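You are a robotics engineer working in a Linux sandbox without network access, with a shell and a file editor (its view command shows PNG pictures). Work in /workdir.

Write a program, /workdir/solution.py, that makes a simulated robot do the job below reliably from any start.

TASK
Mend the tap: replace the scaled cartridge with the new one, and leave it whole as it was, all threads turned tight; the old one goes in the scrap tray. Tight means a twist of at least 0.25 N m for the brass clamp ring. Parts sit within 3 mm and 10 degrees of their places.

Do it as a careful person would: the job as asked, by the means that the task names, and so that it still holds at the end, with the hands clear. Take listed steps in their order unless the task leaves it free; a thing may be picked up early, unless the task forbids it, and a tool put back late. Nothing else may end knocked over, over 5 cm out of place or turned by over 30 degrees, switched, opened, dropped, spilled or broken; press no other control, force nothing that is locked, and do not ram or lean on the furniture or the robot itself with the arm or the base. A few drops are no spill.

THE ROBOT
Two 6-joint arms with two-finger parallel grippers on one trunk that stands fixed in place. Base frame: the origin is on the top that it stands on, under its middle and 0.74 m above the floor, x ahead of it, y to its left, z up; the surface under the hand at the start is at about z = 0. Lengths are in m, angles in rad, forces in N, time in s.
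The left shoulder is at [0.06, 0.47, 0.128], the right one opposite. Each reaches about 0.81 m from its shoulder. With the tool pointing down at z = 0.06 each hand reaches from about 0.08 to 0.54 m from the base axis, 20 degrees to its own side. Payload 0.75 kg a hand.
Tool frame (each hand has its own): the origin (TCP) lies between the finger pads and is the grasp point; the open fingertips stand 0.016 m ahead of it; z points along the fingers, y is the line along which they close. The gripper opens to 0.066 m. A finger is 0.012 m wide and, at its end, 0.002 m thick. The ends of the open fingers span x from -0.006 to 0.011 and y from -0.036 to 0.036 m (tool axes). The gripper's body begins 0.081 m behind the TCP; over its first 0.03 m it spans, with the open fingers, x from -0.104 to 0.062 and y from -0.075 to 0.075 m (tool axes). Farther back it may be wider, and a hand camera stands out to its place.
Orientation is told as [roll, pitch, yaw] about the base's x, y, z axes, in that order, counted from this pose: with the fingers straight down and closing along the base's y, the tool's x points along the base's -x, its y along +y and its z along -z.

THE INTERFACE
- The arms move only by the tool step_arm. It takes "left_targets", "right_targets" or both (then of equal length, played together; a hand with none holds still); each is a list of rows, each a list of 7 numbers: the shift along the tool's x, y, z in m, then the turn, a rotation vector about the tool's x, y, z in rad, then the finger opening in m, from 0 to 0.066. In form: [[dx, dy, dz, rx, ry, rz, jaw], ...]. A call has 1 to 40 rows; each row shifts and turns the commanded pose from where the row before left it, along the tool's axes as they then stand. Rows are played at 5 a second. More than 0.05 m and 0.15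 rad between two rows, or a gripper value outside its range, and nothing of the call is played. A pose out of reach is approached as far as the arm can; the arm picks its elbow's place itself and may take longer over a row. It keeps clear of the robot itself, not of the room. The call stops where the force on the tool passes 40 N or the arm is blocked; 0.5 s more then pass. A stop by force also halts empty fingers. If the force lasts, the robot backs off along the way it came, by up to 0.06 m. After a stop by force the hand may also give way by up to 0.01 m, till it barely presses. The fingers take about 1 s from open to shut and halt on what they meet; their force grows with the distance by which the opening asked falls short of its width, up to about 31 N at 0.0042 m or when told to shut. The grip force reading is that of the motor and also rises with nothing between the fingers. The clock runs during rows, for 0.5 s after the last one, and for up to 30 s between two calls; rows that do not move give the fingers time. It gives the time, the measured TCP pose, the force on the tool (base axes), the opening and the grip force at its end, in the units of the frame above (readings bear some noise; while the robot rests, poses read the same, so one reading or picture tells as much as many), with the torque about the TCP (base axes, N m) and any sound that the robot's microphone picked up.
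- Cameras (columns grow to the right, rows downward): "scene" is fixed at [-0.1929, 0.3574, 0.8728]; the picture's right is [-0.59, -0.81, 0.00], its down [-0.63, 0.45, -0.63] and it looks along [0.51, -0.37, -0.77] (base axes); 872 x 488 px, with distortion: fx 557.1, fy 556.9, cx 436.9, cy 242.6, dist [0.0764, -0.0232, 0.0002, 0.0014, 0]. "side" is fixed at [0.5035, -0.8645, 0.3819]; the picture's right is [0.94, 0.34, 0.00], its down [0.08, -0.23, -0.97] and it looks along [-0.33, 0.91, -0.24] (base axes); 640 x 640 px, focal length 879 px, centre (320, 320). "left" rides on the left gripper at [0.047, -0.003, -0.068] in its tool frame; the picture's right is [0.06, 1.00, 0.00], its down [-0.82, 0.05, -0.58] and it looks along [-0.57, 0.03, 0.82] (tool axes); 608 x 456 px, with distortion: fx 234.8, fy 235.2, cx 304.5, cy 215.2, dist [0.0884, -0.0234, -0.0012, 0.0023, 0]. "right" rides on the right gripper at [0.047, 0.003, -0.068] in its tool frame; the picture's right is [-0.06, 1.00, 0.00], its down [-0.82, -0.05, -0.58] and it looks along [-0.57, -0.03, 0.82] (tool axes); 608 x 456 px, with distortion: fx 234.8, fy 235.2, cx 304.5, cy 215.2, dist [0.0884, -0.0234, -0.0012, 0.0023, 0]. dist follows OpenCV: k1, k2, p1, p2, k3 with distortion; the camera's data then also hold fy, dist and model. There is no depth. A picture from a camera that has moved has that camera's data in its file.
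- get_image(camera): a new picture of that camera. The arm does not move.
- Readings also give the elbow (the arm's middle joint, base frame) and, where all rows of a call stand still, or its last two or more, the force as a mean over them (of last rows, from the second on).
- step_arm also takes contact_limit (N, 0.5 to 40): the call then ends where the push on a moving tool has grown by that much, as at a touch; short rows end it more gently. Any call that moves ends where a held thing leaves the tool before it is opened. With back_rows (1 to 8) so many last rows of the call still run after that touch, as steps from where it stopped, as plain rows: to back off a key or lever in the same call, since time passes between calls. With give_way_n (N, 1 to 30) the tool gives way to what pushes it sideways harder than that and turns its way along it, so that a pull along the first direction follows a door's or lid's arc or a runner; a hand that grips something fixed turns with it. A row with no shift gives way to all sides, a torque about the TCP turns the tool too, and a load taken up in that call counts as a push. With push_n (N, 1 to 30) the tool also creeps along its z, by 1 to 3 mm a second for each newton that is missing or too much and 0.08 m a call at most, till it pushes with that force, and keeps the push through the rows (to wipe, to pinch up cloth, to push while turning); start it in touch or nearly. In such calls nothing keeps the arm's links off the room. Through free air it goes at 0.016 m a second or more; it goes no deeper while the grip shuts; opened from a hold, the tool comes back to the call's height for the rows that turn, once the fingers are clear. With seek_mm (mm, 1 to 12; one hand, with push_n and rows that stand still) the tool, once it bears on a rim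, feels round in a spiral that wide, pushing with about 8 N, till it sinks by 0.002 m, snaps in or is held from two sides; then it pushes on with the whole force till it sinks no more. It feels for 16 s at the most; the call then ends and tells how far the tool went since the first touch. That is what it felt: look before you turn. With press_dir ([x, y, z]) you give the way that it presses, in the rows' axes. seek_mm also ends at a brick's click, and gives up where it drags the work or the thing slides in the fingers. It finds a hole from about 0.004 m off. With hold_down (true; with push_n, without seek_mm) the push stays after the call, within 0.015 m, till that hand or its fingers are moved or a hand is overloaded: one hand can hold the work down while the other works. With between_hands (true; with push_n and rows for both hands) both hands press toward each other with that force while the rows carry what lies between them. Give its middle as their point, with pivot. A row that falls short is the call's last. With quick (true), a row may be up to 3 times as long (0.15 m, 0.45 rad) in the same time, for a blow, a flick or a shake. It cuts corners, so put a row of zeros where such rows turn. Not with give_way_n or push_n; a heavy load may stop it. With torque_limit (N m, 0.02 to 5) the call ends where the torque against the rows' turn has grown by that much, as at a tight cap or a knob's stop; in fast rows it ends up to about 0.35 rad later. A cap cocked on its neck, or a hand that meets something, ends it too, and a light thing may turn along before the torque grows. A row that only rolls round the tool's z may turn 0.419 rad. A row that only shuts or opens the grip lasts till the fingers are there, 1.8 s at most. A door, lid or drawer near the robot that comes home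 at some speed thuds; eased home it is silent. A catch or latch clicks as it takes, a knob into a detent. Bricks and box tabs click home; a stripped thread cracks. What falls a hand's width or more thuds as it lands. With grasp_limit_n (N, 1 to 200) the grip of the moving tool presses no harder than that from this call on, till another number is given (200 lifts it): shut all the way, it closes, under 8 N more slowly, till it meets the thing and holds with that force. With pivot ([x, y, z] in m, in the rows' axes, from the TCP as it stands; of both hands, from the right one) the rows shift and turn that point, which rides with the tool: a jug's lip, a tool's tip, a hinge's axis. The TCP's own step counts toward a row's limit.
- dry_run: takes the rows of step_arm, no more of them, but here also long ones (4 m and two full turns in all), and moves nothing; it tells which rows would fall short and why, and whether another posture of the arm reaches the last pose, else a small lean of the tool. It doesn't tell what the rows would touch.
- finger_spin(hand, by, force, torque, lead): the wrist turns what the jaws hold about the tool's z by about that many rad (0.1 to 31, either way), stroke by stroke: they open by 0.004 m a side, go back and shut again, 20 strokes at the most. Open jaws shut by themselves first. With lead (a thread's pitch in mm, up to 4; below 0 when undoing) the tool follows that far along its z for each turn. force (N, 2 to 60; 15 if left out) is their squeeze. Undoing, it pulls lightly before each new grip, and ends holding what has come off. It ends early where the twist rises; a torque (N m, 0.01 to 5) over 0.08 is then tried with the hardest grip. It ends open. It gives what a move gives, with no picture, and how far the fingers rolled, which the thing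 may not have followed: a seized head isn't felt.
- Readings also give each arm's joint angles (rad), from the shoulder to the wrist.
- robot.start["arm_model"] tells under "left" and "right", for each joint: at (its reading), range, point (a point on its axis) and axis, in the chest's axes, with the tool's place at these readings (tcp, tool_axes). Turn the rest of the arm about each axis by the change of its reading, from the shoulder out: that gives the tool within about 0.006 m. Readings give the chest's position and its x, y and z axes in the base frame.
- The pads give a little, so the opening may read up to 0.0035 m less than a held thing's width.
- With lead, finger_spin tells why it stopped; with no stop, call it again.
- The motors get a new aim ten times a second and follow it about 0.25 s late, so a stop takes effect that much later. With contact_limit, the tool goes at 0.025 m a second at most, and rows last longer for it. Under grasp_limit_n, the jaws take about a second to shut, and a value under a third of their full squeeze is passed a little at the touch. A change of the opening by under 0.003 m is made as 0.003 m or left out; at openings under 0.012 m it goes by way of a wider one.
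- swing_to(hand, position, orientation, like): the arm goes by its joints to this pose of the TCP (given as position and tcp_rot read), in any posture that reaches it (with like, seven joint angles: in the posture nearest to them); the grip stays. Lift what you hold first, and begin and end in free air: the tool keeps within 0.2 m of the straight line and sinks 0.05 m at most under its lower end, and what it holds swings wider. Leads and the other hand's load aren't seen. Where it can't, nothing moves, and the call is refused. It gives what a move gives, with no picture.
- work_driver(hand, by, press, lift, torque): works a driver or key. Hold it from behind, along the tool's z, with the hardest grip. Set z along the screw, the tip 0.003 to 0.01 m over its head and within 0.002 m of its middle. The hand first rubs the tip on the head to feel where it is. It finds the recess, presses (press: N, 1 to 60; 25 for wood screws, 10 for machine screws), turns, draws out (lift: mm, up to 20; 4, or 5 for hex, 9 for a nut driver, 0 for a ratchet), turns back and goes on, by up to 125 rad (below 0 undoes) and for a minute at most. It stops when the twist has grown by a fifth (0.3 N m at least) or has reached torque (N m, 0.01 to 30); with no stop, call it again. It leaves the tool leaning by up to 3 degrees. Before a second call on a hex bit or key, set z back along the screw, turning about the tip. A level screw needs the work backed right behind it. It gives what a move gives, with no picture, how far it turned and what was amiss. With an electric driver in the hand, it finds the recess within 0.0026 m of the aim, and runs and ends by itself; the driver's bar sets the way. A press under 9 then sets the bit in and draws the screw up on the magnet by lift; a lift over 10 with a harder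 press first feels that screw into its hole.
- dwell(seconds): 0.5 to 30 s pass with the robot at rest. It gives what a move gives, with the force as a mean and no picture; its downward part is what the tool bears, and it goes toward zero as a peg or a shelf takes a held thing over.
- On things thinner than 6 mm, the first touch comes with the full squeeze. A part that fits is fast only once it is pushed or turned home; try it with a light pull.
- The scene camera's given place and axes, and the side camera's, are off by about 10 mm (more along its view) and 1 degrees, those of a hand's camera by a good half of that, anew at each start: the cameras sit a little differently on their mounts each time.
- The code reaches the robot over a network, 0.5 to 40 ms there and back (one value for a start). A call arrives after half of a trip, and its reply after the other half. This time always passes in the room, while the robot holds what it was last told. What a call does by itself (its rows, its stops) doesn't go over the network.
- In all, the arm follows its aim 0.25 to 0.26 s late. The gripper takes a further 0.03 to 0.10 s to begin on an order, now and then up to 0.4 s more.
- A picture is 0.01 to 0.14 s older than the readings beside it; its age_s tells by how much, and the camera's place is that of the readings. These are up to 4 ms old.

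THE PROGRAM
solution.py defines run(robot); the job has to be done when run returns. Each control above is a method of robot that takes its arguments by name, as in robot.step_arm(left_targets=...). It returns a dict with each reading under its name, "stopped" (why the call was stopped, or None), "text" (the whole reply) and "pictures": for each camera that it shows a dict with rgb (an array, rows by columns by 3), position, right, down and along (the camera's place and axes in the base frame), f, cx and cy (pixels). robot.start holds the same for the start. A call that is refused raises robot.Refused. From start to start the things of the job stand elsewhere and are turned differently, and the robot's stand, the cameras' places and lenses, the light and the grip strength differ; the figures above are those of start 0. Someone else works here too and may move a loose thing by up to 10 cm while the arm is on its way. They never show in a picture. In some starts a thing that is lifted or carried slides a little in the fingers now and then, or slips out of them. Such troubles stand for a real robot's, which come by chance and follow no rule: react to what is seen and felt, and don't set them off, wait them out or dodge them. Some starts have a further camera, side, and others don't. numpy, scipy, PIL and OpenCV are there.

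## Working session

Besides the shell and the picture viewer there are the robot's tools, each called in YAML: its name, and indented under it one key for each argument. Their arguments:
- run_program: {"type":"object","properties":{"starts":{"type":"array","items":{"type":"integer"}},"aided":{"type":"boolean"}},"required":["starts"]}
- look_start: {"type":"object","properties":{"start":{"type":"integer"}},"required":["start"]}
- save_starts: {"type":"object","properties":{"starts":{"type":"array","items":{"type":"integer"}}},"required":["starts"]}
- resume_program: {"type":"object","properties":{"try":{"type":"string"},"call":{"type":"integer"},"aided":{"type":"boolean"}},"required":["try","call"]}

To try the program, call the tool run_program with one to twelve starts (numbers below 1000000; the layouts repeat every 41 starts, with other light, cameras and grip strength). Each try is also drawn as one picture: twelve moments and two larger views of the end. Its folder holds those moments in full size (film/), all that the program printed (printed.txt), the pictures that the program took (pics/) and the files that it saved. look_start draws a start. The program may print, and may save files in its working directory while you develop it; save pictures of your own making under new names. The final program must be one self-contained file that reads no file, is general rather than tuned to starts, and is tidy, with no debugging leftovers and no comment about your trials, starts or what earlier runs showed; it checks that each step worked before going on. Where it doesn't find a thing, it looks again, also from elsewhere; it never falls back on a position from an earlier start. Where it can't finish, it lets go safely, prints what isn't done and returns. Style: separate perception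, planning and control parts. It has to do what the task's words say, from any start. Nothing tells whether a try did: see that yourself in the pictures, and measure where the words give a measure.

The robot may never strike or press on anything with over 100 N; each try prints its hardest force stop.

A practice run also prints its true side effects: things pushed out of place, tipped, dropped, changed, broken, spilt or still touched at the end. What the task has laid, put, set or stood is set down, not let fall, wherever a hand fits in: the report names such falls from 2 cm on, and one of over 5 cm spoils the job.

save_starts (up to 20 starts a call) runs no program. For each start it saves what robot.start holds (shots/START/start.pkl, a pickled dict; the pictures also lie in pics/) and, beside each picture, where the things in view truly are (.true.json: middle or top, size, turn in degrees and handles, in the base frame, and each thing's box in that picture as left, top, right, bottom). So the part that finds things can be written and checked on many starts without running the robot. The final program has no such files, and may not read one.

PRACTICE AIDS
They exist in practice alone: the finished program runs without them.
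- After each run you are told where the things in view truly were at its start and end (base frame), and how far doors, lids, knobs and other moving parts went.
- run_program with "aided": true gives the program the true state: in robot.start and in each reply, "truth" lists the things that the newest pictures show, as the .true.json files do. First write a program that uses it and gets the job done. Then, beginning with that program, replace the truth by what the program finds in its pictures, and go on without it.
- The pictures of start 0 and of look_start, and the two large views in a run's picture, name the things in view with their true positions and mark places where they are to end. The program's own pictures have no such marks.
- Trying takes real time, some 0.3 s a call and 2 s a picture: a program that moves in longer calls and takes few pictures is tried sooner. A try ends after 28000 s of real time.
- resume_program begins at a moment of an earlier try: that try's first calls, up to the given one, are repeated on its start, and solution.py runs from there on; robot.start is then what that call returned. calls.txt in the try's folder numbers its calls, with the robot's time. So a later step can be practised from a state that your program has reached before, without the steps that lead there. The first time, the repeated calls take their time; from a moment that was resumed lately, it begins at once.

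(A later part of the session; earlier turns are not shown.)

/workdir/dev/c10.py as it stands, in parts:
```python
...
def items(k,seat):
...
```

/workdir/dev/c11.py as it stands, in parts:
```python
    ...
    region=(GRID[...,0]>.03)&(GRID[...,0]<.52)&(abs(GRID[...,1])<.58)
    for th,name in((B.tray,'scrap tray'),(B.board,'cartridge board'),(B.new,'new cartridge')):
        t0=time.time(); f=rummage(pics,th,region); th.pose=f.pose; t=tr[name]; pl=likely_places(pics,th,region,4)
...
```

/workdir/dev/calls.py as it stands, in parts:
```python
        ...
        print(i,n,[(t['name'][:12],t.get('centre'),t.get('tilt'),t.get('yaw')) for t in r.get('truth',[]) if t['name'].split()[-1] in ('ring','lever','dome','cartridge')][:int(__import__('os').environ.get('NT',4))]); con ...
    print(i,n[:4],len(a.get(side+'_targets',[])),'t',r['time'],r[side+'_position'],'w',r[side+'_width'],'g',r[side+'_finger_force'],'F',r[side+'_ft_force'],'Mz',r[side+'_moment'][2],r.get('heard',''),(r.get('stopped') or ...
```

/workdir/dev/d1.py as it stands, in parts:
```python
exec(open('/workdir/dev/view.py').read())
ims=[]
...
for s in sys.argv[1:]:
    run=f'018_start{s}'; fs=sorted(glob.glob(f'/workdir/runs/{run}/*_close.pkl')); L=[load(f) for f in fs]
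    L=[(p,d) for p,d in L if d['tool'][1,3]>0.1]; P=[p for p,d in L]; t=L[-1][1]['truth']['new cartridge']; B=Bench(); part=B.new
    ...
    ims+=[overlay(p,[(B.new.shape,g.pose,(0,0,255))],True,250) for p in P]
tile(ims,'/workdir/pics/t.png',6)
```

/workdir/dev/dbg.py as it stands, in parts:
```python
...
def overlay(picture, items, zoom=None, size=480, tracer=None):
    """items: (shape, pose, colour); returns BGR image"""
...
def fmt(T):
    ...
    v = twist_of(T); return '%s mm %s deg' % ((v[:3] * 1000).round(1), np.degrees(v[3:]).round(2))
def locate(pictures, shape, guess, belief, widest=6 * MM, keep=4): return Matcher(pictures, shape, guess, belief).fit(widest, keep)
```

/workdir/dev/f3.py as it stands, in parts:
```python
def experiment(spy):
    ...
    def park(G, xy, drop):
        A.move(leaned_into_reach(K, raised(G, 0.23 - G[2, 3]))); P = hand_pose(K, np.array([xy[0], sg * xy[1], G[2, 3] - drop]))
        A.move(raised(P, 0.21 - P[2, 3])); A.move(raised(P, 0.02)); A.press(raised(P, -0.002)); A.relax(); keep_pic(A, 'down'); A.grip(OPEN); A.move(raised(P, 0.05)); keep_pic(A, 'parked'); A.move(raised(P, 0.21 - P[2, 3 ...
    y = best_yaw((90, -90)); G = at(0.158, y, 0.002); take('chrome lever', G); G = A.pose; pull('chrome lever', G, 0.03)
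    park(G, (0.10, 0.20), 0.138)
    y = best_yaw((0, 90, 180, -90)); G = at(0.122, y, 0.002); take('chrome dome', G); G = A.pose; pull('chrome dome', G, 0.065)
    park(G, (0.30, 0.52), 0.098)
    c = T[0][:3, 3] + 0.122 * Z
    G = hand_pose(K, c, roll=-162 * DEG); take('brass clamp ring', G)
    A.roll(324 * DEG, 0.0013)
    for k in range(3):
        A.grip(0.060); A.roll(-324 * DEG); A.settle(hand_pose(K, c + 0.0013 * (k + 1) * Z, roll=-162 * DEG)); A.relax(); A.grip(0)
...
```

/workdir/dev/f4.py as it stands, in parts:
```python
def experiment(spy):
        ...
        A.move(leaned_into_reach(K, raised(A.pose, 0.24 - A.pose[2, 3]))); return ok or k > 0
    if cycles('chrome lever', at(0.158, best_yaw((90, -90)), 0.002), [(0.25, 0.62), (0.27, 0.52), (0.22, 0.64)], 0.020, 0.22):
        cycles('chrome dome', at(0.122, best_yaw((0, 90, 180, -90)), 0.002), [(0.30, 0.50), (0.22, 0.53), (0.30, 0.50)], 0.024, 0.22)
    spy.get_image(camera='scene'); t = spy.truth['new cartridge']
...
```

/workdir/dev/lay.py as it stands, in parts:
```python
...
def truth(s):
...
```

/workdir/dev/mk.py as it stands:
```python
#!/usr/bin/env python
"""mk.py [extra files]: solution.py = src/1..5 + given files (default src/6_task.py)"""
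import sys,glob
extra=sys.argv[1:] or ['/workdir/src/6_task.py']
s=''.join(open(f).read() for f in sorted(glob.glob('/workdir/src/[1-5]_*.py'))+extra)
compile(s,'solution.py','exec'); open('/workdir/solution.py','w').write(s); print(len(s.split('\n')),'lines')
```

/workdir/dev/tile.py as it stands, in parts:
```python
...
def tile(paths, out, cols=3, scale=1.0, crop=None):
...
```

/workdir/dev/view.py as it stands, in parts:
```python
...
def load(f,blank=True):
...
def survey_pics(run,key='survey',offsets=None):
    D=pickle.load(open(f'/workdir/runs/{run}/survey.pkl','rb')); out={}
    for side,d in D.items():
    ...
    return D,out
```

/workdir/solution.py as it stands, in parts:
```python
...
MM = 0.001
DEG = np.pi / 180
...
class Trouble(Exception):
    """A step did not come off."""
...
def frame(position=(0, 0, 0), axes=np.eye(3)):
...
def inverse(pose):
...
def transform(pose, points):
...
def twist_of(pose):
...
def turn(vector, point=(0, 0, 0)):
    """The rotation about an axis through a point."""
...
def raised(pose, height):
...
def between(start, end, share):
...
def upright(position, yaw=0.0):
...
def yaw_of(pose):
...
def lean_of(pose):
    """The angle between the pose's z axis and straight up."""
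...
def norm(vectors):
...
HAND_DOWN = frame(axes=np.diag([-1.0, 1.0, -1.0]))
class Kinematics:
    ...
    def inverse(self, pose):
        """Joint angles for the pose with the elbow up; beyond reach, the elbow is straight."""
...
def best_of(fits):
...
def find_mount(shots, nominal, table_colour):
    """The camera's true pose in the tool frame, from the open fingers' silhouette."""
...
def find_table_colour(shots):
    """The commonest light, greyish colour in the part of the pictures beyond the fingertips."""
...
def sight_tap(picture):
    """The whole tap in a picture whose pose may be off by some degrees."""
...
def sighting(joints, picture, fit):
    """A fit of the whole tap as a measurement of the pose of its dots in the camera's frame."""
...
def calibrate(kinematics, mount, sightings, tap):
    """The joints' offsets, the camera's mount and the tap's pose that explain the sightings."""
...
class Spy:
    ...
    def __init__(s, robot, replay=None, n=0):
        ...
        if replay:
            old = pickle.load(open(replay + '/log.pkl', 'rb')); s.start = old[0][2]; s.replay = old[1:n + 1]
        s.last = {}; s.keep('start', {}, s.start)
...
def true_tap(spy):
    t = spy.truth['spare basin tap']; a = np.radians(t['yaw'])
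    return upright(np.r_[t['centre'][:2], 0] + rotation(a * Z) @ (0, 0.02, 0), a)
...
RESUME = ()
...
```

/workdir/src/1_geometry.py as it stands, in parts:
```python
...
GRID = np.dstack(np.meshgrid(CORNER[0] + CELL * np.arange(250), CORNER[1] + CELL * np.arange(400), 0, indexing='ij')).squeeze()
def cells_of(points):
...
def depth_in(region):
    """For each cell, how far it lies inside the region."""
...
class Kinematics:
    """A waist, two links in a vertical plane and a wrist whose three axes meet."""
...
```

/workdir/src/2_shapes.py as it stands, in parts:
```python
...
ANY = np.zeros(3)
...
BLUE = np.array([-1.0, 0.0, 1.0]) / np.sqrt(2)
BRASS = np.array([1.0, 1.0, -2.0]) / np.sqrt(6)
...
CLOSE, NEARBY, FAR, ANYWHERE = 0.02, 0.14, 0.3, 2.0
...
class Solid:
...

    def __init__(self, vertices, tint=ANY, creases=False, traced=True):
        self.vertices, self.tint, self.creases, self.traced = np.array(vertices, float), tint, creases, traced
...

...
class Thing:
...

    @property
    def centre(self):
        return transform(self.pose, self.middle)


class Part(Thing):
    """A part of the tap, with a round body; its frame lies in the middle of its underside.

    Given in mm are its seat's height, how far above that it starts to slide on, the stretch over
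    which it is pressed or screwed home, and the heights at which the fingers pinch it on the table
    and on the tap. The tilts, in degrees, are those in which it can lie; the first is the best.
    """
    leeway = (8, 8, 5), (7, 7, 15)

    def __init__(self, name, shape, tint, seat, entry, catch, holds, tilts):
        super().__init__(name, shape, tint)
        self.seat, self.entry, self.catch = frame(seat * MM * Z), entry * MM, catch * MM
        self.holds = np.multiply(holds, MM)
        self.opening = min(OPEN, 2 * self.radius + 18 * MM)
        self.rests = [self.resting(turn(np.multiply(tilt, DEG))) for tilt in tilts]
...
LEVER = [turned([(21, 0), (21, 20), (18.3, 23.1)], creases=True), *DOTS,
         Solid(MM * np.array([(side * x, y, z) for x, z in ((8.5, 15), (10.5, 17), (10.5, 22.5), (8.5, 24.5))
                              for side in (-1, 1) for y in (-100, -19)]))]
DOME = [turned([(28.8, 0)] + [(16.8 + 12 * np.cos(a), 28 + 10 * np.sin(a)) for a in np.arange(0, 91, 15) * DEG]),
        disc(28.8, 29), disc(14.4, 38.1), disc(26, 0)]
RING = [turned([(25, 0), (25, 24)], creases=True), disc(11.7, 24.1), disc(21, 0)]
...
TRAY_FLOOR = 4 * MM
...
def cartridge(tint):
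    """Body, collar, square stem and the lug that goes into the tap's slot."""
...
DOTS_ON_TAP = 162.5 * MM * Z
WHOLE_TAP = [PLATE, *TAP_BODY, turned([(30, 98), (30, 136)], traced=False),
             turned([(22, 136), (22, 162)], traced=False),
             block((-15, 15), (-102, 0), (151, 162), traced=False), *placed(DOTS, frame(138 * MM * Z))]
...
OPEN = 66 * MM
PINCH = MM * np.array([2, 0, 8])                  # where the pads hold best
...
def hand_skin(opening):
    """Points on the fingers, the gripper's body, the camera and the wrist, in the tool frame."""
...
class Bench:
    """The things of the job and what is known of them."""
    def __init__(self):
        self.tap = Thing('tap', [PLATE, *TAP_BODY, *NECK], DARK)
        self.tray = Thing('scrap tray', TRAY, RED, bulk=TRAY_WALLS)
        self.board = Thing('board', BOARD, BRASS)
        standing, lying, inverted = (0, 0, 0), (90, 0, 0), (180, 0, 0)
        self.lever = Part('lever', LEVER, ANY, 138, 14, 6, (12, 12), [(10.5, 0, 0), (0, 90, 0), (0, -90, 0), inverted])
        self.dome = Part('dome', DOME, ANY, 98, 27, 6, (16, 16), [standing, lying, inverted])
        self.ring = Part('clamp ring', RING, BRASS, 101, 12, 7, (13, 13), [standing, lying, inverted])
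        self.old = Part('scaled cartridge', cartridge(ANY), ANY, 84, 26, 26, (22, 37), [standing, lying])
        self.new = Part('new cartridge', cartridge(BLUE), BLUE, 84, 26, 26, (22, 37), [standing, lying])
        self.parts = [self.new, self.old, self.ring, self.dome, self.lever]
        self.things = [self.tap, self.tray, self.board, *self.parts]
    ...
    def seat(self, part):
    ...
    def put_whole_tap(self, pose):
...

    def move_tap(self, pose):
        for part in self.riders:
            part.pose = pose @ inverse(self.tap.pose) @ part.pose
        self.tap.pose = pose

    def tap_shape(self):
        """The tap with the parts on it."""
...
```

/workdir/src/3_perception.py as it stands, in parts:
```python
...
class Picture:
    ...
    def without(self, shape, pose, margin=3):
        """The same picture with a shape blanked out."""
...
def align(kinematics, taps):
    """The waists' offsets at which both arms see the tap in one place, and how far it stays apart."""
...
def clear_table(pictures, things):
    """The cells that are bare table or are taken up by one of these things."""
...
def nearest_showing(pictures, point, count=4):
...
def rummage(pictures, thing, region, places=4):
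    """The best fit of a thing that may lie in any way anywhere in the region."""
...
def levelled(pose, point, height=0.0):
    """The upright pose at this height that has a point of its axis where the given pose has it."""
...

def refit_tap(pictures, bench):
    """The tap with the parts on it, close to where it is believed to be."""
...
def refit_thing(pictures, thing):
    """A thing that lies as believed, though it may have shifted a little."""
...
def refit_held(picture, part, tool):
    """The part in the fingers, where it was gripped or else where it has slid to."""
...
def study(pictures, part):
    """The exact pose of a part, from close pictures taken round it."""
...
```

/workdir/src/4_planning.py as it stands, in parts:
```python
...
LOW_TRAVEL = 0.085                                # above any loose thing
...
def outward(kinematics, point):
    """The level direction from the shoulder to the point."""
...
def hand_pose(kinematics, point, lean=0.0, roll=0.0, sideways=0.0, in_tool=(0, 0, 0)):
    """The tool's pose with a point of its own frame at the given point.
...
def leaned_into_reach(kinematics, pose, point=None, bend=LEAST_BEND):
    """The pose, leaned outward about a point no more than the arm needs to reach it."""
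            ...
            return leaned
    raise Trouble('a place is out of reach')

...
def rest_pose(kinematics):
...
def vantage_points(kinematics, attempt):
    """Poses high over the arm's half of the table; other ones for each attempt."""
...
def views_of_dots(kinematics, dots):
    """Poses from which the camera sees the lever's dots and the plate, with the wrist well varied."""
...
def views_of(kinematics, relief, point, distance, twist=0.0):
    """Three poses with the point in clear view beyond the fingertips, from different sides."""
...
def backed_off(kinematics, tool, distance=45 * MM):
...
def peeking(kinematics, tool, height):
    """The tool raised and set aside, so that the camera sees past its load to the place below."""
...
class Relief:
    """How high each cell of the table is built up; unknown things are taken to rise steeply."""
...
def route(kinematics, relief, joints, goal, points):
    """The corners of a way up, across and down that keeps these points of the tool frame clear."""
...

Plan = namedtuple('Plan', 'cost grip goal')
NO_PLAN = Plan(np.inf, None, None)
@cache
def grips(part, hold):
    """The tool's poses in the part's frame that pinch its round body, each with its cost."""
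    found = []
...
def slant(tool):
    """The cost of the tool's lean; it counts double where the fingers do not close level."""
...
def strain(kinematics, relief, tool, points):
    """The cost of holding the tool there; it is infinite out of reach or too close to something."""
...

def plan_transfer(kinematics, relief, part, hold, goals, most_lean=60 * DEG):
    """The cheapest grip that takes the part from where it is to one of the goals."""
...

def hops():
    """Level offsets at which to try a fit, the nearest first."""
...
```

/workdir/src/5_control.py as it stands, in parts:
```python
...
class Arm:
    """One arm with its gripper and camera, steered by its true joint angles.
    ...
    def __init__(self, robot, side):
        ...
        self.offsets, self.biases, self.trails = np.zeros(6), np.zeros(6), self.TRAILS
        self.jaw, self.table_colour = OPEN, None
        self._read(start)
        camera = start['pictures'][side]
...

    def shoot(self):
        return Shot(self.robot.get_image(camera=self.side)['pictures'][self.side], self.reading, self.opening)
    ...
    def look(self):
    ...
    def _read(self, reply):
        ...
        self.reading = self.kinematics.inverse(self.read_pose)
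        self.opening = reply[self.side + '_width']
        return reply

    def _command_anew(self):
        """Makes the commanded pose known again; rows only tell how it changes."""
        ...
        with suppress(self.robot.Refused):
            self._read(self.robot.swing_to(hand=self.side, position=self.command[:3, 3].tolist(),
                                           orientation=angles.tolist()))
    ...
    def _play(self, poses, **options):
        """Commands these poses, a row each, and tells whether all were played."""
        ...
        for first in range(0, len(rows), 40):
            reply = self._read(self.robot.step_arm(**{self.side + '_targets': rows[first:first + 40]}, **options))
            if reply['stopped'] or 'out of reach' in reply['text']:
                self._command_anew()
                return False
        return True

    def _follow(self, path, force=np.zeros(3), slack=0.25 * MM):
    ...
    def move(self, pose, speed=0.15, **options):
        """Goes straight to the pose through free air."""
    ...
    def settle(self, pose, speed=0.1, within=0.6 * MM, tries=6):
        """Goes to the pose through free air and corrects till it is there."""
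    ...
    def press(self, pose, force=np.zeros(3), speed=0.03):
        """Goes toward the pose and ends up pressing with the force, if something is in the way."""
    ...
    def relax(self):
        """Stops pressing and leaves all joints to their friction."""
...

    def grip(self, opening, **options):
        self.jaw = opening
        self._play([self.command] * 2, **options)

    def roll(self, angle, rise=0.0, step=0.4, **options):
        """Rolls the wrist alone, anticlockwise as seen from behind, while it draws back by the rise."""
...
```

```bash
cd /workdir && python - <<'EOF'
p='src/2_shapes.py'; s=open(p).read()
s=s.replace('''    Given in mm are its seat's height, how far above that it starts to slide on, the stretch over
    which it is pressed or screwed home, and the heights at which the fingers pinch it on the table
    and on the tap. The tilts, in degrees, are those in which it can lie; the first is the best.
    """''','''    Given in mm are its seat's height, how far above that it starts to slide on and is well on,
    and the heights at which the fingers pinch it on the table and on the tap. Sliding it on takes
    up to the drag, in N. The tilts, in degrees, are those in which it can lie; the first is best.
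    """''')
s=s.replace('''    def __init__(self, name, shape, tint, seat, entry, catch, holds, tilts):
        super().__init__(name, shape, tint)
        self.seat, self.entry, self.catch = frame(seat * MM * Z), entry * MM, catch * MM
        self.holds = np.multiply(holds, MM)
''','''    def __init__(self, name, shape, tint, seat, slide, holds, drag, tilts):
        super().__init__(name, shape, tint)
        self.seat, self.drag = frame(seat * MM * Z), drag
        self.entry, self.well_on = np.multiply(slide, MM)
        self.table_hold, self.tap_hold = np.multiply(holds, MM)
''')
a=s.index("        self.lever = Part("); b=s.index("        self.parts = [")
s=s[:a]+'''        self.lever = Part('lever', LEVER, ANY, 138, (14, 7), (12, 12), 4, [(10.5, 0, 0), (0, 90, 0), (0, -90, 0), inverted])
        self.dome = Part('dome', DOME, ANY, 98, (27, 7), (16, 16), 4, [standing, lying, inverted])
        self.ring = Part('clamp ring', RING, BRASS, 101, (12, 7), (13, 13), 4, [standing, lying, inverted])
        self.old = Part('scaled cartridge', cartridge(ANY), ANY, 84, (26, 18), (22, 37), 20, [standing, lying])
        self.new = Part('new cartridge', cartridge(BLUE), BLUE, 84, (26, 18), (22, 37), 20, [standing, lying])
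'''+s[b:]
open(p,'w').write(s)

p='src/4_planning.py'; s=open(p).read()
a=s.index("Plan = namedtuple"); b=s.index("@cache\ndef grips")
s=s[:a]+'''# A goal is a pose for a part with its cost; a plan adds the grip and all the costs of the way.
Goal = namedtuple('Goal', 'cost pose')
Plan = namedtuple('Plan', 'cost grip pose')


def cheapest(options):
    return min(options, key=lambda option: option.cost, default=Plan(np.inf, None, None))


'''+s[b:]
a=s.index("def plan_transfer"); b=s.index("def hops")
s=s[:a]+'''def plan_delivery(kinematics, relief, part, grip, goals, bound=np.inf):
    """The cheapest goal for a part in this grip, if any costs less than the bound."""
    best = Plan(bound, None, None)
    for cost, pose in goals:
        if cost + slant(pose @ grip) < min(best.cost, 20):
            best = cheapest([best, Plan(cost + strain(kinematics, relief, pose @ grip, hand_skin(part.opening)), grip, pose)])
    return best


def plan_transfer(kinematics, relief, part, hold, goals, most_lean=60 * DEG):
    """The cheapest grip that takes the part from where it is to one of the goals."""
    best = cheapest([])
    for cost, grip in sorted(grips(part, hold), key=lambda entry: entry[0] + slant(part.pose @ entry[1])):
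        if cost + slant(part.pose @ grip) >= min(best.cost, 7):
            break
        ends = [goal for goal in goals if lean_of(goal.pose @ grip @ HAND_DOWN) <= most_lean]
        cost += strain(kinematics, relief, part.pose @ grip, hand_skin(part.opening)) if ends else np.inf
        if cost < best.cost:
            plan = plan_delivery(kinematics, relief, part, grip, ends, best.cost - cost)
            best = best if plan.grip is None else plan._replace(cost=cost + plan.cost)
    return best


def spun_round(point, pose):
    return [upright(point, yaw) @ pose for yaw in np.arange(0, 360, 30) * DEG]


def parking_goals(kinematics, relief, part, wish):
    """Ways to lay the part on the table with room all round it, close to a wished place."""
    room, span = depth_in(relief.exact < 2 * MM), norm((GRID - kinematics.shoulder)[..., :2])
    costs = np.where((span > 0.22) & (span < 0.52), 40 * np.maximum(0.075 - room, 0) + 5 * norm(GRID - wish), np.inf)
    goals = []
    for _ in range(4):
        cell = np.unravel_index(np.argmin(costs), costs.shape)
        goals += [Goal(costs[cell] + 6 * (rank > 0), pose)
                  for rank, rest in enumerate(part.rests) for pose in spun_round(GRID[cell], rest)
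                  if room[cells_of(transform(pose, part.skin))].min() > 0.02]
        costs[norm(GRID - GRID[cell]) < 0.05] = np.inf
    return goals


'''+s[b:]
open(p,'w').write(s)

p='src/5_control.py'; s=open(p).read()
s=s.replace('''        self.jaw, self.table_colour = OPEN, None
''','''        self.jaw, self.table_colour, self.heard = OPEN, None, ''
        self.load, self.grasp = None, None        # the part in the fingers and its pose in the tool frame
''')
s=s.replace('''    def shoot(self):''','''    @property
    def points(self):
        """Points all over the hand and its load, in the tool frame."""
        return np.vstack([hand_skin(OPEN), *([transform(self.grasp, self.load.skin)] if self.load else [])])

    def tool_for(self, pose):
        """The tool's pose that brings its load to this pose."""
        return pose @ inverse(self.grasp)

    def shoot(self):''')
s=s.replace('''        self.opening = reply[self.side + '_width']
        return reply
''','''        self.opening, self.twist = reply[self.side + '_width'], reply[self.side + '_moment'][2]
        self.heard += reply.get('heard') or ''
        if self.load:
            self.load.pose = self.pose @ self.grasp
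        return reply
''')
s=s.replace('''            if reply['stopped'] or 'out of reach' in reply['text']:
                self._command_anew()
                return False
        return True
''','''            if reply['stopped'] or 'out of reach' in reply['text'] or self._lost_load():
                self._command_anew()
                if self._lost_load() or self.load and 'left the tool' in (reply['stopped'] or ''):
                    part, self.load = self.load, None
                    part.doubt = NEARBY
                    raise Trouble(f'the {part.name} slipped out of the fingers')
                return False
        return True

    def _lost_load(self):
        return self.load and not self._spans(self.load)

    def _spans(self, part):
        return -5 * MM < self.opening - 2 * part.radius < 6 * MM
''')
s=s.replace('''    def grip(self, opening, **options):
        self.jaw = opening
        self._play([self.command] * 2, **options)
''','''    def drive(self, goal, most):
        """Goes straight up or down to the goal, pressing ever harder where it sticks, up to a force.

        It ends at a snap. Tells whether it got there.
        """
        sense, force, self.heard = np.sign((goal - self.pose)[2, 3]), 0, ''
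        left = abs((goal - self.pose)[2, 3])
        while left > 0.7 * MM and force <= most and 'snap' not in self.heard:
            self.press(raised(goal, -sense * max(left - 4 * MM, -MM)), sense * force * Z)
            before, left = left, sense * (goal - self.pose)[2, 3]
            force += 4 * (before - left < MM)
        return left <= 0.7 * MM or 'snap' in self.heard

    def pinch(self, part):
        """Shuts the fingers on the part."""
        self.relax()
        self._grip(0)
        if not self._spans(part):
            part.doubt = CLOSE
            raise Trouble(f'the fingers missed the {part.name}')

    def hold(self, part):
        """Takes the part up as the load; the fingers bring it to their middle."""
        self.pinch(part)
        grasp = inverse(self.pose) @ part.pose
        self.load, self.grasp = part, frame(-transform(grasp, part.middle)[1] * Y) @ grasp

    def let_go(self, opening):
        self.load = None
        self.relax()
        self._grip(opening)

    def _grip(self, opening):
        self.jaw = opening
        self._play([self.command] * 2)
''')
s+='''

class Team:
    """The two arms. One keeps out of the way while the other works."""

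    def __init__(self, robot, bench):
        self.bench, self.arms = bench, [Arm(robot, 'left'), Arm(robot, 'right')]

    def nearest(self, point):
        return min(self.arms, key=lambda arm: norm(point - arm.kinematics.shoulder))

    def go(self, arm, pose):
        """Takes the arm to the pose, over whatever is in the way."""
        for other in self.arms:
            if other is not arm:
                self.rest(other)
        self._travel(arm, pose)

    def rest(self, arm):
        pose = rest_pose(arm.kinematics)
        if norm((pose - arm.pose)[:3, 3]) > 0.04:
            self._travel(arm, pose)

    def _travel(self, arm, pose):
        corners = route(arm.kinematics, Relief(self.bench, arm.load), arm.joints, pose, arm.points)
        for corner, speed in zip(corners, (0.08, 0.15, 0.1)):
            if norm(twist_of(inverse(arm.pose) @ corner) * [1, 1, 1, 0.1, 0.1, 0.1]) > 3 * MM:
                arm.move(corner, speed)


class Scout:
    """Takes the cameras round and keeps the beliefs about the bench up to date."""
    WORK_AREA = (GRID[..., 0] > 0.03) & (GRID[..., 0] < 0.52) & (np.abs(GRID[..., 1]) < 0.58)
    FOUND = 0.25                                  # the least score of a true fit

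    def __init__(self, team):
        self.team, self.bench, self.surveys, self.searches = team, team.bench, 0, 0

    def survey(self):
        """Looks over the table, calibrates the arms on the tap and finds the other things."""
        bench, arms = self.bench, self.team.arms
        shots = self._look_over_table()
        for arm in arms:
            arm.table_colour = find_table_colour([shot.data for shot in shots[arm]])
            mount, score = find_mount([shot.data for shot in shots[arm]], arm.mount, arm.table_colour)
            if score < 0.6:
                raise Trouble(f'the {arm.side} camera does not make out its fingers')
            arm.mount = mount
        fit = best_of(sight_tap(arm.picture(shot)) for arm in arms for shot in shots[arm])
        if fit.score < 0.45:
            raise Trouble('the tap is not to be seen')
        taps = [self._calibrate(arm, levelled(fit.pose, DOTS_ON_TAP), shots[arm]) for arm in arms]
        angles, taps, miss = align([arm.kinematics for arm in arms], taps)
        if miss > 8:
            raise Trouble('the arms see the tap in different places')
        for arm, angle in zip(arms, angles):
            arm.offsets[0] += angle
        bench.put_whole_tap(between(*taps, 0.5))
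        pictures = [arm.picture(shot).without(WHOLE_TAP[1:], bench.tap.pose) for arm in arms for shot in shots[arm]]
        for thing in (bench.tray, bench.board, bench.new):
            fit = rummage(pictures, thing, self.WORK_AREA)
            if fit.score > self.FOUND:
                thing.pose, thing.doubt = fit.pose, CLOSE
        bench.clear = clear_table(pictures, [thing for thing in bench.things if thing.pose is not None])

    def _look_over_table(self):
        shots = {arm: [] for arm in self.team.arms}
        for arm in self.team.arms:
            for pose in vantage_points(arm.kinematics, self.surveys % 3):
                self.team.go(arm, pose)
                shots[arm].append(arm.shoot())
        self.surveys += 1
        return shots

    def _calibrate(self, arm, tap, shots):
        """Sets the arm's offsets and gives the tap's pose as it sees it. Adds its shots to the others."""
        sightings = []
        for index, pose in enumerate(views_of_dots(arm.kinematics, transform(tap, DOTS_ON_TAP))):
            if index == 0:
                self.team.go(arm, pose)
            elif index < 7 or len(sightings) < 6:
                arm.move(pose)
            else:
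                break
            shots.append(arm.shoot())
            picture = arm.picture(shots[-1])
            fit = sight_tap(picture)
            if fit.score > 0.5:
                sightings.append(sighting(arm.reading, picture, fit))
        if len(sightings) >= 5:
            offsets, mount, tap, agreeing = calibrate(arm.kinematics, arm.mount, sightings, tap)
            if agreeing >= 5:
                arm.offsets, arm.mount = offsets, mount
                return tap
        raise Trouble(f'the {arm.side} arm could not be calibrated')

    def check(self, arm, thing):
        """Looks whether a thing is where it is believed to be, and corrects the belief."""
        bench, picture = self.bench, self.look_past_load(arm)
        thing = bench.tap if thing in bench.riders else thing
        fit = refit_tap([picture], bench) if thing is bench.tap else refit_thing([picture], thing)
        if fit.score < self.FOUND:
            thing.doubt = max(thing.doubt, CLOSE)
            raise Trouble(f'the {thing.name} is not where it was')
        bench.move(thing, fit.pose)

    def look_past_load(self, arm):
        """A picture without the load, whose place in the fingers is checked on the way."""
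        picture, part = arm.look(), arm.load
        if not part:
            return picture
        part.pose = refit_held(picture, part, arm.pose).pose
        arm.grasp = inverse(arm.pose) @ part.pose
        return picture.without(part.shape, part.pose)

    def find(self, thing):
        """Makes sure of a thing's pose, searching ever wider for it."""
        for doubt in (CLOSE, NEARBY, NEARBY, FAR, ANYWHERE):
            if 0 < thing.doubt <= doubt and (doubt == CLOSE or self._search(thing, doubt)):
                self._study(thing)
        if thing.doubt:
            raise Trouble(f'the {thing.name} is not to be found')

    def _look_round(self, point, distance):
        arm, pictures = self.team.nearest(point), []
        self.searches += 1
        for pose in views_of(arm.kinematics, Relief(self.bench), point, distance, (0, 0.7, -0.7)[self.searches % 3]):
            arm.jaw = OPEN
            self.team.go(arm, pose)
            pictures.append(arm.look())
        return pictures

    def _search(self, thing, doubt):
        if doubt == ANYWHERE:
            pictures = [arm.picture(shot) for arm, shots in self._look_over_table().items() for shot in shots]
            region = self.WORK_AREA
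        else:
            place = thing.centre * [1, 1, 0]
            pictures, region = self._look_round(place, 0.2 + 0.4 * doubt), norm(GRID - place) < doubt
        fit = rummage(pictures, thing, region)
        if fit.score > self.FOUND:
            self.bench.move(thing, fit.pose)
        return fit.score > self.FOUND

    def _study(self, thing):
        bench = self.bench
        if thing in bench.parts:
            fit = study(self._look_round(thing.centre, 0.075), thing)
        else:
            pictures = self._look_round(thing.centre, 0.14)
            fit = refit_tap(pictures, bench) if thing is bench.tap else refit_thing(pictures, thing)
        if fit.score > self.FOUND:
            bench.move(thing, fit.pose)
            thing.doubt = 0


class Fitter:
    """The handiwork. Each public method can be begun again after trouble."""
    HARDEST = 20                                  # N, for pulling and pushing
    SWEEP = 162 * DEG                             # the wrist's roll to either side in a stroke
    RISE = 1.5 * MM * SWEEP / np.pi               # of the clamp ring in a stroke

    def __init__(self, scout):
        self.scout, self.team, self.bench = scout, scout.team, scout.bench

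    def park(self, part):
        """Takes the part and lays it on the table, standing if it can."""
        self.scout.find(part)
        relief = Relief(self.bench, part)
        hold = part.tap_hold if part in self.bench.riders else part.table_hold
        arm = self._take(part, {arm: plan_transfer(arm.kinematics, relief, part, hold, self._parking(arm, relief, part))
                                for arm in self.team.arms})
        if not arm:
            part.doubt = CLOSE
            raise Trouble(f'the {part.name} cannot be gripped where it is')
        self._put_aside(arm)

    def take_ring_off(self):
        self.scout.find(self.bench.ring)
        if self.bench.ring in self.bench.riders:
            self._unscrew()
        self.park(self.bench.ring)

    def scrap(self, part):
        """Stands the part in the tray."""
        tray = self.bench.tray

        def goals():
            return [Goal(0, pose) for pose in spun_round(tray.pose[:3, 3] + TRAY_FLOOR * Z, part.rests[0])]

        if tray.doubt > CLOSE:
            self.scout.find(tray)
        arm = self._fetch(part, goals, 60 * DEG)
        goal = self._deliver(arm, goals())
        self.scout.check(arm, tray)
        self._set_down(arm, upright(tray.pose[:3, 3] * [1, 1, 0] + TRAY_FLOOR * Z, yaw_of(goal)))

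    def fit(self, part):
        """Slides the part onto the tap and presses it home."""
        arm, aim = self._slide_on(part)
        for twist in np.array([0, 4, -4, 8, -8, 12, -12]) * DEG:
            arm.drive(raised(turn(twist * Z, part.centre) @ aim, -2 * MM), self.HARDEST)
            if 'snap' in arm.heard or (arm.pose - aim)[2, 3] < 1.5 * MM:
                break
        self._leave_on_tap(arm)

    def fit_ring(self):
        ring = self.bench.ring
        if ring not in self.bench.riders:
            arm, aim = self._slide_on(ring)
            arm.drive(aim, 0)
            self._leave_on_tap(arm)
        self._screw_down()

    def recover(self):
        """Leaves the hands empty, without letting anything fall if that can be helped."""
        for arm in self.team.arms:
            part = arm.load
            if part and self._engaged(part):
                self._leave_on_tap(arm)
            elif part:
                self._put_aside(arm)
            elif arm.jaw == 0:
                arm.let_go(OPEN)

    def _engaged(self, part):
        offset = (inverse(self.bench.seat(part)) @ part.pose)[:3, 3]
        return norm(offset[:2]) < 6 * MM and offset[2] < part.entry - 2 * MM

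    def _parking(self, arm, relief, part):
        tap = self.bench.tap.pose[:3, 3]
        user = self.team.arms[1] if part is self.bench.old else self.team.nearest(tap)
        return parking_goals(arm.kinematics, relief, part, tap - 0.18 * outward(user.kinematics, tap))

    def _fetch(self, part, goals, most_lean):
        """Takes the part in a grip that suits a goal, standing it up first if need be. Gives the arm."""
        for _ in range(4):
            self.scout.find(self.bench.tap)
            self.scout.find(part)
            relief = Relief(self.bench, part)
            arm = self._take(part, {arm: plan_transfer(arm.kinematics, relief, part, part.tap_hold, goals(), most_lean)
                                    for arm in self.team.arms})
            if arm:
                return arm
            self.park(part)
        raise Trouble(f'no grip on the {part.name} suits its goal')

    def _take(self, part, plans):
        """Grips the part by the cheapest of the arms' plans and pulls it off the tap. Gives the arm."""
        arm = min(plans, key=lambda arm: plans[arm].cost)
        grip = plans[arm].grip
        if grip is None:
            return None
        arm.jaw = part.opening
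        self.team.go(arm, backed_off(arm.kinematics, part.pose @ grip))
        for _ in range(2):
            self.scout.check(arm, part)
            arm.settle(part.pose @ grip)
        arm.hold(part)
        if part in self.bench.riders:
            self.bench.riders.remove(part)
            height = (part.pose - self.bench.seat(part))[2, 3]
            if not arm.drive(raised(arm.pose, max(part.entry - height, 0) + 5 * MM), self.HARDEST + 4):
                raise Trouble(f'the {part.name} does not come off')
        return arm

    def _deliver(self, arm, goals):
        """Carries the load to where the camera sees the cheapest goal, and gives that goal's pose."""
        part = arm.load
        goal = plan_delivery(arm.kinematics, Relief(self.bench, part), part, inverse(arm.grasp), goals).pose
        if goal is None:
            raise Trouble(f'there is no place to put the {part.name}')
        self.team.go(arm, peeking(arm.kinematics, arm.tool_for(goal), LOW_TRAVEL + 5 * MM))
        return goal

    def _put_aside(self, arm):
        part = arm.load
        goal = self._deliver(arm, self._parking(arm, Relief(self.bench, part), part))
        self.scout.look_past_load(arm)
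        self._set_down(arm, goal)

    def _set_down(self, arm, goal):
        part, tool = arm.load, arm.tool_for(goal)
        arm.move(leaned_into_reach(arm.kinematics, raised(tool, LOW_TRAVEL)))
        arm.settle(raised(tool, 8 * MM), within=1.5 * MM)
        arm.press(raised(tool, -2 * MM))
        arm.let_go(part.opening)
        part.pose = frame((part.pose - goal)[:3, 3] * [1, 1, 0]) @ goal
        arm.move(backed_off(arm.kinematics, arm.pose), 0.08)
        self.scout.check(arm, part)

    def _slide_on(self, part):
        """Brings the part well onto the tap. Gives the arm and the tool's pose with the part home."""
        bench = self.bench
        arm = self._fetch(part, lambda: [Goal(0, bench.seat(part))], 22 * DEG)
        clear = max(solid.vertices[:, 2].max() for solid in bench.tap_shape()) - part.seat[2, 3] + 15 * MM
        self.team.go(arm, peeking(arm.kinematics, arm.tool_for(bench.seat(part)), clear))
        self.scout.check(arm, bench.tap)
        home = arm.tool_for(bench.seat(part))
        arm.move(leaned_into_reach(arm.kinematics, raised(home, clear)), 0.08)
        for hop in hops():
            aim = frame(hop) @ home
            arm.settle(raised(aim, part.entry + 4 * MM), 0.05)
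            if arm.drive(raised(aim, part.well_on), part.drag):
                return arm, aim
        arm.move(raised(home, part.entry + 4 * MM), 0.05)
        raise Trouble(f'the {part.name} does not go on')

    def _leave_on_tap(self, arm):
        part = arm.load
        arm.relax()
        arm.let_go(part.opening)
        part.pose = raised(self.bench.seat(part), max((part.pose - self.bench.seat(part))[2, 3], 0))
        self.bench.riders.append(part)
        arm.move(backed_off(arm.kinematics, arm.pose), 0.08)
        self.scout.check(arm, part)

    def _ring_pose(self, arm, roll):
        ring = self.bench.ring
        return hand_pose(arm.kinematics, transform(ring.pose, ring.tap_hold * Z), roll=roll, in_tool=PINCH[2] * Z)

    def _reach_ring(self, roll):
        self.scout.find(self.bench.tap)
        arm = self.team.nearest(self.bench.tap.centre)
        arm.jaw = OPEN
        self.team.go(arm, backed_off(arm.kinematics, self._ring_pose(arm, roll)))
        for _ in range(2):
            self.scout.check(arm, self.bench.tap)
            arm.settle(self._ring_pose(arm, roll))
        return arm

    def _regrip_ring(self, arm, roll):
        """Opens the fingers, rolls the wrist back and pinches the ring again."""
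        if arm.jaw == 0:
            arm.let_go(OPEN)
            arm.roll(roll - arm.reading[5])
            arm.settle(self._ring_pose(arm, roll))
        arm.pinch(self.bench.ring)

    def _unscrew(self):
        ring, arm = self.bench.ring, self._reach_ring(-self.SWEEP)
        for _ in range(8):
            self._regrip_ring(arm, -self.SWEEP)
            arm.roll(2 * self.SWEEP, self.RISE)
            ring.pose = raised(ring.pose, min(self.RISE, 4.5 * MM - (ring.pose - self.bench.seat(ring))[2, 3]))
            grip = arm.pose
            arm.press(raised(grip, 4 * MM), 2 * Z)
            free = (arm.pose - grip)[2, 3] > 2.5 * MM
            arm.press(grip)
            if free:
                arm.let_go(OPEN)
                return
        raise Trouble('the clamp ring does not come loose')

    def _screw_down(self):
        ring, arm = self.bench.ring, self._reach_ring(self.SWEEP)
        for _ in range(8):
            self._regrip_ring(arm, self.SWEEP)
            arm.press(raised(arm.pose, -MM), -3 * Z)
            snug = not arm.roll(-2 * self.SWEEP, -self.RISE, step=0.1, torque_limit=0.25)
            ring.pose = raised(ring.pose, -min(self.RISE, (ring.pose - self.bench.seat(ring))[2, 3]))
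            if snug:
                break
        else:
            raise Trouble('the clamp ring does not take the thread')
        ring.pose = self.bench.seat(ring)
        self._tighten(arm)

    def _tighten(self, arm):
        self._regrip_ring(arm, 0)
        for _ in range(10):
            arm.roll(-1.5 * DEG)
            if arm.twist > 0.6:
                arm.let_go(OPEN)
                return
        raise Trouble('the clamp ring does not get tight')
'''
open(p,'w').write(s)

p='src/2_shapes.py'; s=open(p).read()
s=s.replace('''    def move_tap(self, pose):
        for part in self.riders:
            part.pose = pose @ inverse(self.tap.pose) @ part.pose
        self.tap.pose = pose
''','''    def move(self, thing, pose):
        for part in self.riders if thing is self.tap else []:
            part.pose = pose @ inverse(thing.pose) @ part.pose
        thing.pose = pose
''')
open(p,'w').write(s)
EOF
cat > src/6_task.py <<'EOF'


# ---------------------------------------------------------------------------------------------
# The job
# ---------------------------------------------------------------------------------------------

ATTEMPTS = 5


def persist(step, fitter, refusal):
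    """Carries out a step, beginning it again after trouble. Tells whether it came off."""
    for _ in range(ATTEMPTS):
        try:
            fitter.recover()
            step()
            return True
        except (Trouble, refusal) as trouble:
            print(f'Trouble: {trouble}.')
    return False


def run(robot):
    bench = Bench()
    team = Team(robot, bench)
    scout = Scout(team)
    fitter = Fitter(scout)
    steps = [('survey the table', scout.survey),
             ('take off the lever', lambda: fitter.park(bench.lever)),
             ('take off the dome', lambda: fitter.park(bench.dome)),
             ('take off the clamp ring', fitter.take_ring_off),
             ('put the scaled cartridge in the scrap tray', lambda: fitter.scrap(bench.old)),
             ('fit the new cartridge', lambda: fitter.fit(bench.new)),
             ('screw the clamp ring tight', fitter.fit_ring),
             ('fit the dome', lambda: fitter.fit(bench.dome)),
             ('fit the lever', lambda: fitter.fit(bench.lever))]
    while steps and persist(steps[0][1], fitter, robot.Refused):
        del steps[0]
    persist(lambda: [team.rest(arm) for arm in team.arms], fitter, robot.Refused)
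    print('Not done: ' + '; '.join(name for name, _ in steps) + '.' if steps else 'The tap is mended.')
EOF
cat > dev/trace.py <<'EOF'


# ---- development tracing ----
import pickle, time, os, builtins
class Spy:
    def __init__(s, robot, replay=None, n=0):
        s.robot = robot; s.Refused = robot.Refused; s.log = []; s.truth = {}; s.replay = []; s.start = robot.start
        if replay:
            old = pickle.load(open(replay + '/log.pkl', 'rb')); s.start = old[0][2]; s.replay = old[1:n + 1]
        s.last = {}; s.keep('start', {}, s.start)
    def keep(s, name, args, r):
        if isinstance(r, dict):
            if name == 'step_arm' or name == 'swing_to': r = {k: v for k, v in r.items() if k != 'pictures'}
            s.last.update(r)
            for t in r.get('truth') or []: s.truth[t['name']] = dict(t, at=len(s.log))
        s.log.append((name, args, r))
    def __getattr__(s, name):
        def call(**args):
            if s.replay:
                n, a, r = s.replay.pop(0); assert n == name, (n, name, len(s.log))
            else:
                try: r = getattr(s.robot, name)(**args)
                except s.Refused as e: r = str(e)
            s.keep(name, args, r)
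            if isinstance(r, str): say('REFUSED', name, r); raise s.Refused(r)
            if r.get('stopped') or 'out of reach' in r.get('text', ''): say('STOP', name, (r.get('stopped') or '')[:90], [l[:150] for l in r['text'].split('\n') if 'reach' in l])
            if r.get('heard'): say('HEARD', r['heard'])
            return r
        return call
    def save(s): pickle.dump(s.log, open('log.pkl', 'wb'))
SPY = [None]; DEPTH = [0]; G = {}; RESUME = ()
def say(*a):
    with open('dev.txt', 'a') as f: builtins.print('#%d' % (len(SPY[0].log) - 1), ' ' * DEPTH[0], *a, file=f)
def print(*a): builtins.print('#%d' % (len(SPY[0].log) - 1), *a); say('PRINT', *a)
NAMES = {'tap': 'spare basin tap', 'scrap tray': 'scrap tray', 'board': 'cartridge board', 'lever': 'chrome lever', 'dome': 'chrome dome', 'clamp ring': 'brass clamp ring', 'scaled cartridge': 'scaled cartridge', 'new cartridge': 'new cartridge'}
def tr(thing, pose=None):
    t = SPY[0].truth.get(NAMES[thing.name]); pose = thing.pose if pose is None else pose
    if not t or pose is None: return ''
    c = transform(pose, (thing.skin.min(0) + thing.skin.max(0)) / 2) if thing.name != 'tap' else transform(pose, np.array([0, -0.02, 0.055]))
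    return '| true@%d %s d=%s yaw %s tilt %s' % (t['at'], t['centre'], ((c - t['centre']) * 1000).round().astype(int), t.get('yaw'), t.get('tilt'))
def show(a):
    return a.name if isinstance(a, Thing) else a.side if isinstance(a, Arm) else '%.4g' % a if isinstance(a, (int, float)) else '.'
def wrap(cls, name, after=None, enter=True):
    f = getattr(cls, name)
    def g(s, *a, **k):
        if enter: say(name, *map(show, a), 't=%d' % SPY[0].last['time'])
        DEPTH[0] += 1
        try: r = f(s, *a, **k)
        finally: DEPTH[0] -= 1
        if after: after(s, r, *a, **k)
        return r
    setattr(cls, name, g)
for n in 'park take_ring_off scrap fit fit_ring _put_aside _set_down _slide_on _leave_on_tap _unscrew _screw_down _tighten'.split(): wrap(Fitter, n)
for n in '_search _study'.split(): wrap(Scout, n)
_take = Fitter._take
def take(s, part, plans):
    say('take', part.name, *['%s %.2f lean %d roll %d' % (a.side, p.cost, np.degrees(lean_of(part.pose @ p.grip @ HAND_DOWN)), np.degrees(a.kinematics.inverse(part.pose @ p.grip)[5])) for a, p in plans.items() if p.grip is not None])
    return _take(s, part, plans)
Fitter._take = take
def rel(a):
    b = G['bench']; return 'in tap ' + fmt(inverse(b.seat(a.load)) @ a.load.pose) if a.load else 'z %.1f' % (a.pose[2, 3] * 1000)
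wrap(Arm, 'press', lambda a, r, pose, force=np.zeros(3), **k: say(' press F=%g' % force[2], rel(a), 'w', a.opening, 'Fz', SPY[0].last[a.side + '_ft_force'][2]), False)
wrap(Arm, 'roll', lambda a, r, angle, *x, **k: say(' roll %.1f' % np.degrees(angle), 'at %.1f' % np.degrees(a.reading[5]), 'M', a.twist, rel(a), 'w', a.opening), False)
wrap(Arm, 'pinch', lambda a, r, part: say(' pinch', part.name, a.opening, 'force', SPY[0].last[a.side + '_finger_force']), False)
wrap(Scout, '_calibrate', lambda s, r, arm, *a: say('calibrated', arm.side, np.degrees(arm.offsets).round(1), len(a[1]) - 6, 'views', tr(s.bench.tap, r)), False)
def snap(name, pictures, shape, pose):
    if SPY[0].replay: return
    ims = [overlay(p, [(shape, pose, (0, 0, 255))], True, 360) for p in pictures[:4]]
    if ims: cv2.imwrite('%03d_%s.jpg' % (len(SPY[0].log) - 1, name.replace(' ', '_')), np.hstack(ims))
def wrapf(name, thing_of):
    f = globals()[name]
    def g(pictures, *a, **k):
        thing = thing_of(*a); t0 = time.process_time(); fit = f(pictures, *a, **k)
        d = '' if thing.pose is None else 'moved %s yaw %.1f tilt %.1f' % (((transform(fit.pose, thing.middle) - thing.centre) * 1000).round(1), np.degrees(yaw_of(inverse(thing.pose) @ fit.pose)), np.degrees(lean_of(inverse(thing.pose) @ fit.pose)))
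        say(' ' + name, thing.name, '%.2f' % fit.score, d, 'lean %.1f yaw %.1f' % (np.degrees(lean_of(fit.pose)), np.degrees(yaw_of(fit.pose))), tr(thing, fit.pose), '%.1fs' % (time.process_time() - t0))
        P = [pictures] if isinstance(pictures, Picture) else pictures
        snap(name + '_' + thing.name, nearest_showing(P, transform(fit.pose, thing.middle)) if len(P) > 3 else P, G['bench'].tap_shape() if name == 'refit_tap' else thing.shape, fit.pose)
        return fit
    globals()[name] = g
wrapf('refit_tap', lambda b: b.tap)
for n in 'refit_thing refit_held study rummage'.split(): wrapf(n, lambda thing, *a: thing)
wrap(Bench, '__init__', lambda b, r: G.update(bench=b), False)
wrap(Team, '__init__', lambda b, r, *a: G.update(team=b), False)
_run = run
def run(robot):
    spy = SPY[0] = Spy(robot, *RESUME)
    try: _run(spy)
    except Exception:
        import traceback; say(traceback.format_exc()); builtins.print(traceback.format_exc()[-600:])
    finally: spy.save()
EOF
cat > dev/b.sh <<'EOF'
#!/bin/bash
# build the traced program; extra files are appended
cd /workdir && python dev/mk.py src/6_task.py dev/dbg.py dev/trace.py "$@"
EOF
chmod +x dev/b.sh; dev/b.sh; python -m pyflakes solution.py 2>/dev/null | head
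cat > dev/d2.py <<'EOF'
exec(open('/workdir/dev/view.py').read())
for s in sys.argv[1:]:
    run=f'018_start{s}'; D,P=survey_pics(run); sides=['left','right']; B=Bench(); K={k:D[k]['K'] for k in sides}
    a,T,m=align([K[k] for k in sides],[D[k]['tap'] for k in sides])
    off={k:np.r_[x,0,0,0,0,0] for k,x in zip(sides,a)}; pics=[]
    R=Relief(B); t0=time.time()
    for k in sides:
        V=list(vantage_points(K[k],0))
        print(k,[[round(c[2,3],2) for c in route(K[k],R,K[k].inverse(a),b,hand_skin(OPEN))][0] for a,b in zip(V,V[1:]+V[:1])],'%.1fs'%(time.time()-t0))
    for key in('survey','cal'):
        D,P=survey_pics(run,key,off); pics+=P['left']+P['right']
    B.put_whole_tap(T[0]); pics=[p.without(WHOLE_TAP[1:],T[0]) for p in pics]
    region=(GRID[...,0]>.03)&(GRID[...,0]<.52)&(abs(GRID[...,1])<.58)
    for th in(B.tray,B.board,B.new): th.pose=rummage(pics,th,region).pose
    B.clear=clear_table(pics,B.things)
    pickle.dump((B.clear,[t.pose for t in B.things]),open(f'/workdir/runs/{run}/bench.pkl','wb'))
EOF
python dev/d2.py 3 5 6 8 11 12 15 20 26 32 33 37 | head -8
```

```text
1802 lines
left [np.float64(0.32), np.float64(0.32), np.float64(0.32), np.float64(0.32), np.float64(0.32), np.float64(0.32)] 0.1s
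right [np.float64(0.32), np.float64(0.32), np.float64(0.32), np.float64(0.32), np.float64(0.32), np.float64(0.32)] 0.1s
left [np.float64(0.32), np.float64(0.32), np.float64(0.32), np.float64(0.32), np.float64(0.32), np.float64(0.32)] 0.1s
right [np.float64(0.32), np.float64(0.32), np.float64(0.32), np.float64(0.32), np.float64(0.32), np.float64(0.32)] 0.1s
left [np.float64(0.32), np.float64(0.32), np.float64(0.32), np.float64(0.32), np.float64(0.32), np.float64(0.32)] 0.1s
right [np.float64(0.32), np.float64(0.32), np.float64(0.32), np.float64(0.32), np.float64(0.32), np.float64(0.32)] 0.1s
left [np.float64(0.32), np.float64(0.32), np.float64(0.32), np.float64(0.32), np.float64(0.32), np.float64(0.32)] 0.1s
right [np.float64(0.32), np.float64(0.32), np.float64(0.32), np.float64(0.32), np.float64(0.32), np.float64(0.32)] 0.1s
```

```bash
cd /workdir && cat > dev/d3.py <<'EOF'
exec(open('/workdir/dev/view.py').read())
ims=[]
for s in sys.argv[1:]:
    run=f'018_start{s}'; D=pickle.load(open(f'/workdir/runs/{run}/survey.pkl','rb')); K=[Kinematics(*D[k]['kin']) for k in('left','right')]; B=Bench()
    B.clear,poses=pickle.load(open(f'/workdir/runs/{run}/bench.pkl','rb'))
    for t,p in zip(B.things,poses): t.pose=p
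    B.put_whole_tap(B.tap.pose); tap=B.tap.pose[:3,3]; near=min(K,key=lambda k:norm(k.shoulder-tap)); out=[]; t0=time.time()
    def parking(k,R,part): return parking_goals(k,R,part,tap-0.18*outward(K[1] if part is B.old else near,tap))
    def do(part,plans,tag):
        i=int(np.argmin([p.cost for p in plans])); p=plans[i]
        if p.grip is None: out.append(part.name[:5]+' %s NONE'%tag); return False
        L=lambda T:np.degrees(lean_of(T@p.grip@HAND_DOWN))
        out.append('%s>%s %s %.1f l%d/%d'%(part.name[:4],tag,'LR'[i],p.cost,L(part.pose),L(p.pose)))
        R=Relief(B,part); pts=np.vstack([hand_skin(OPEN),transform(inverse(p.grip),part.skin)])
        route(K[i],R,K[i].inverse(part.pose@p.grip),peeking(K[i],p.pose@p.grip,0.09),pts)
        part.pose=p.pose
        if part in B.riders: B.riders.remove(part)
        return True
    def park(part):
        R=Relief(B,part); do(part,[plan_transfer(k,R,part,part.tap_hold if part in B.riders else part.table_hold,parking(k,R,part)) for k in K],'p')
    def fetch(part,goals,lean,tag):
        for _ in range(3):
            R=Relief(B,part)
            if do(part,[plan_transfer(k,R,part,part.tap_hold,goals,lean) for k in K],tag): return
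            park(part)
    for p in(B.lever,B.dome,B.ring): park(p)
    R=Relief(B); ims.append(cv2.resize(cv2.cvtColor(np.uint8(255-np.clip(R.exact/.27,0,1)*160-70*(R.exact>0.002))[::-1,::-1][70:210,40:360],cv2.COLOR_GRAY2BGR),None,fx=1.5,fy=1.5))
    fetch(B.old,[Goal(0,p) for p in spun_round(B.tray.pose[:3,3]+TRAY_FLOOR*Z,B.old.rests[0])],60*DEG,'tray')
    for p in(B.new,B.ring,B.dome,B.lever): fetch(p,[Goal(0,B.seat(p))],22*DEG,'tap'); B.riders.append(p)
    print(s,' | '.join(out),'%.0fs'%(time.time()-t0),flush=True)
tile(ims,'/workdir/pics/t.png',3)
EOF
python dev/d3.py 3 5 6 8 11 12 15 20 26 32 33 37
```

```text
3 leve>p L 0.6 l0/10 | dome>p L 1.1 l0/0 | clam>p L 1.2 l0/0 | scal>tray R 0.1 l0/0 | new c tap NONE | new >p L 8.1 l30/59 | new >tap L 0.2 l0/0 | clam>tap L 0.6 l0/0 | dome>tap L 0.6 l0/0 | leve>tap L 0.6 l10/0 3sTraceback (most recent call last):
  File "/workdir/dev/d3.py", line 29, in <module>
    for p in(B.new,B.ring,B.dome,B.lever): fetch(p,[Goal(0,B.seat(p))],22*DEG,'tap'); B.riders.append(p)
                                           ~~~~~^^^^^^^^^^^^^^^^^^^^^^^^^^^^^^^^^^^^
  File "/workdir/dev/d3.py", line 24, in fetch
    if do(part,[plan_transfer(k,R,part,part.tap_hold,goals,lean) for k in K],tag): return
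       ~~^^^^^^^^^^^^^^^^^^^^^^^^^^^^^^^^^^^^^^^^^^^^^^^^^^^^^^^^^^^^^^^^^^^^^^^^
  File "/workdir/dev/d3.py", line 15, in do
    route(K[i],R,K[i].inverse(part.pose@p.grip),peeking(K[i],p.pose@p.grip,0.09),pts)
    ~~~~~^^^^^^^^^^^^^^^^^^^^^^^^^^^^^^^^^^^^^^^^^^^^^^^^^^^^^^^^^^^^^^^^^^^^^^^^^^^^
  File "/workdir/src/4_planning.py", line 127, in route
    raise Trouble('there is no clear way')
Trouble: there is no clear way
```

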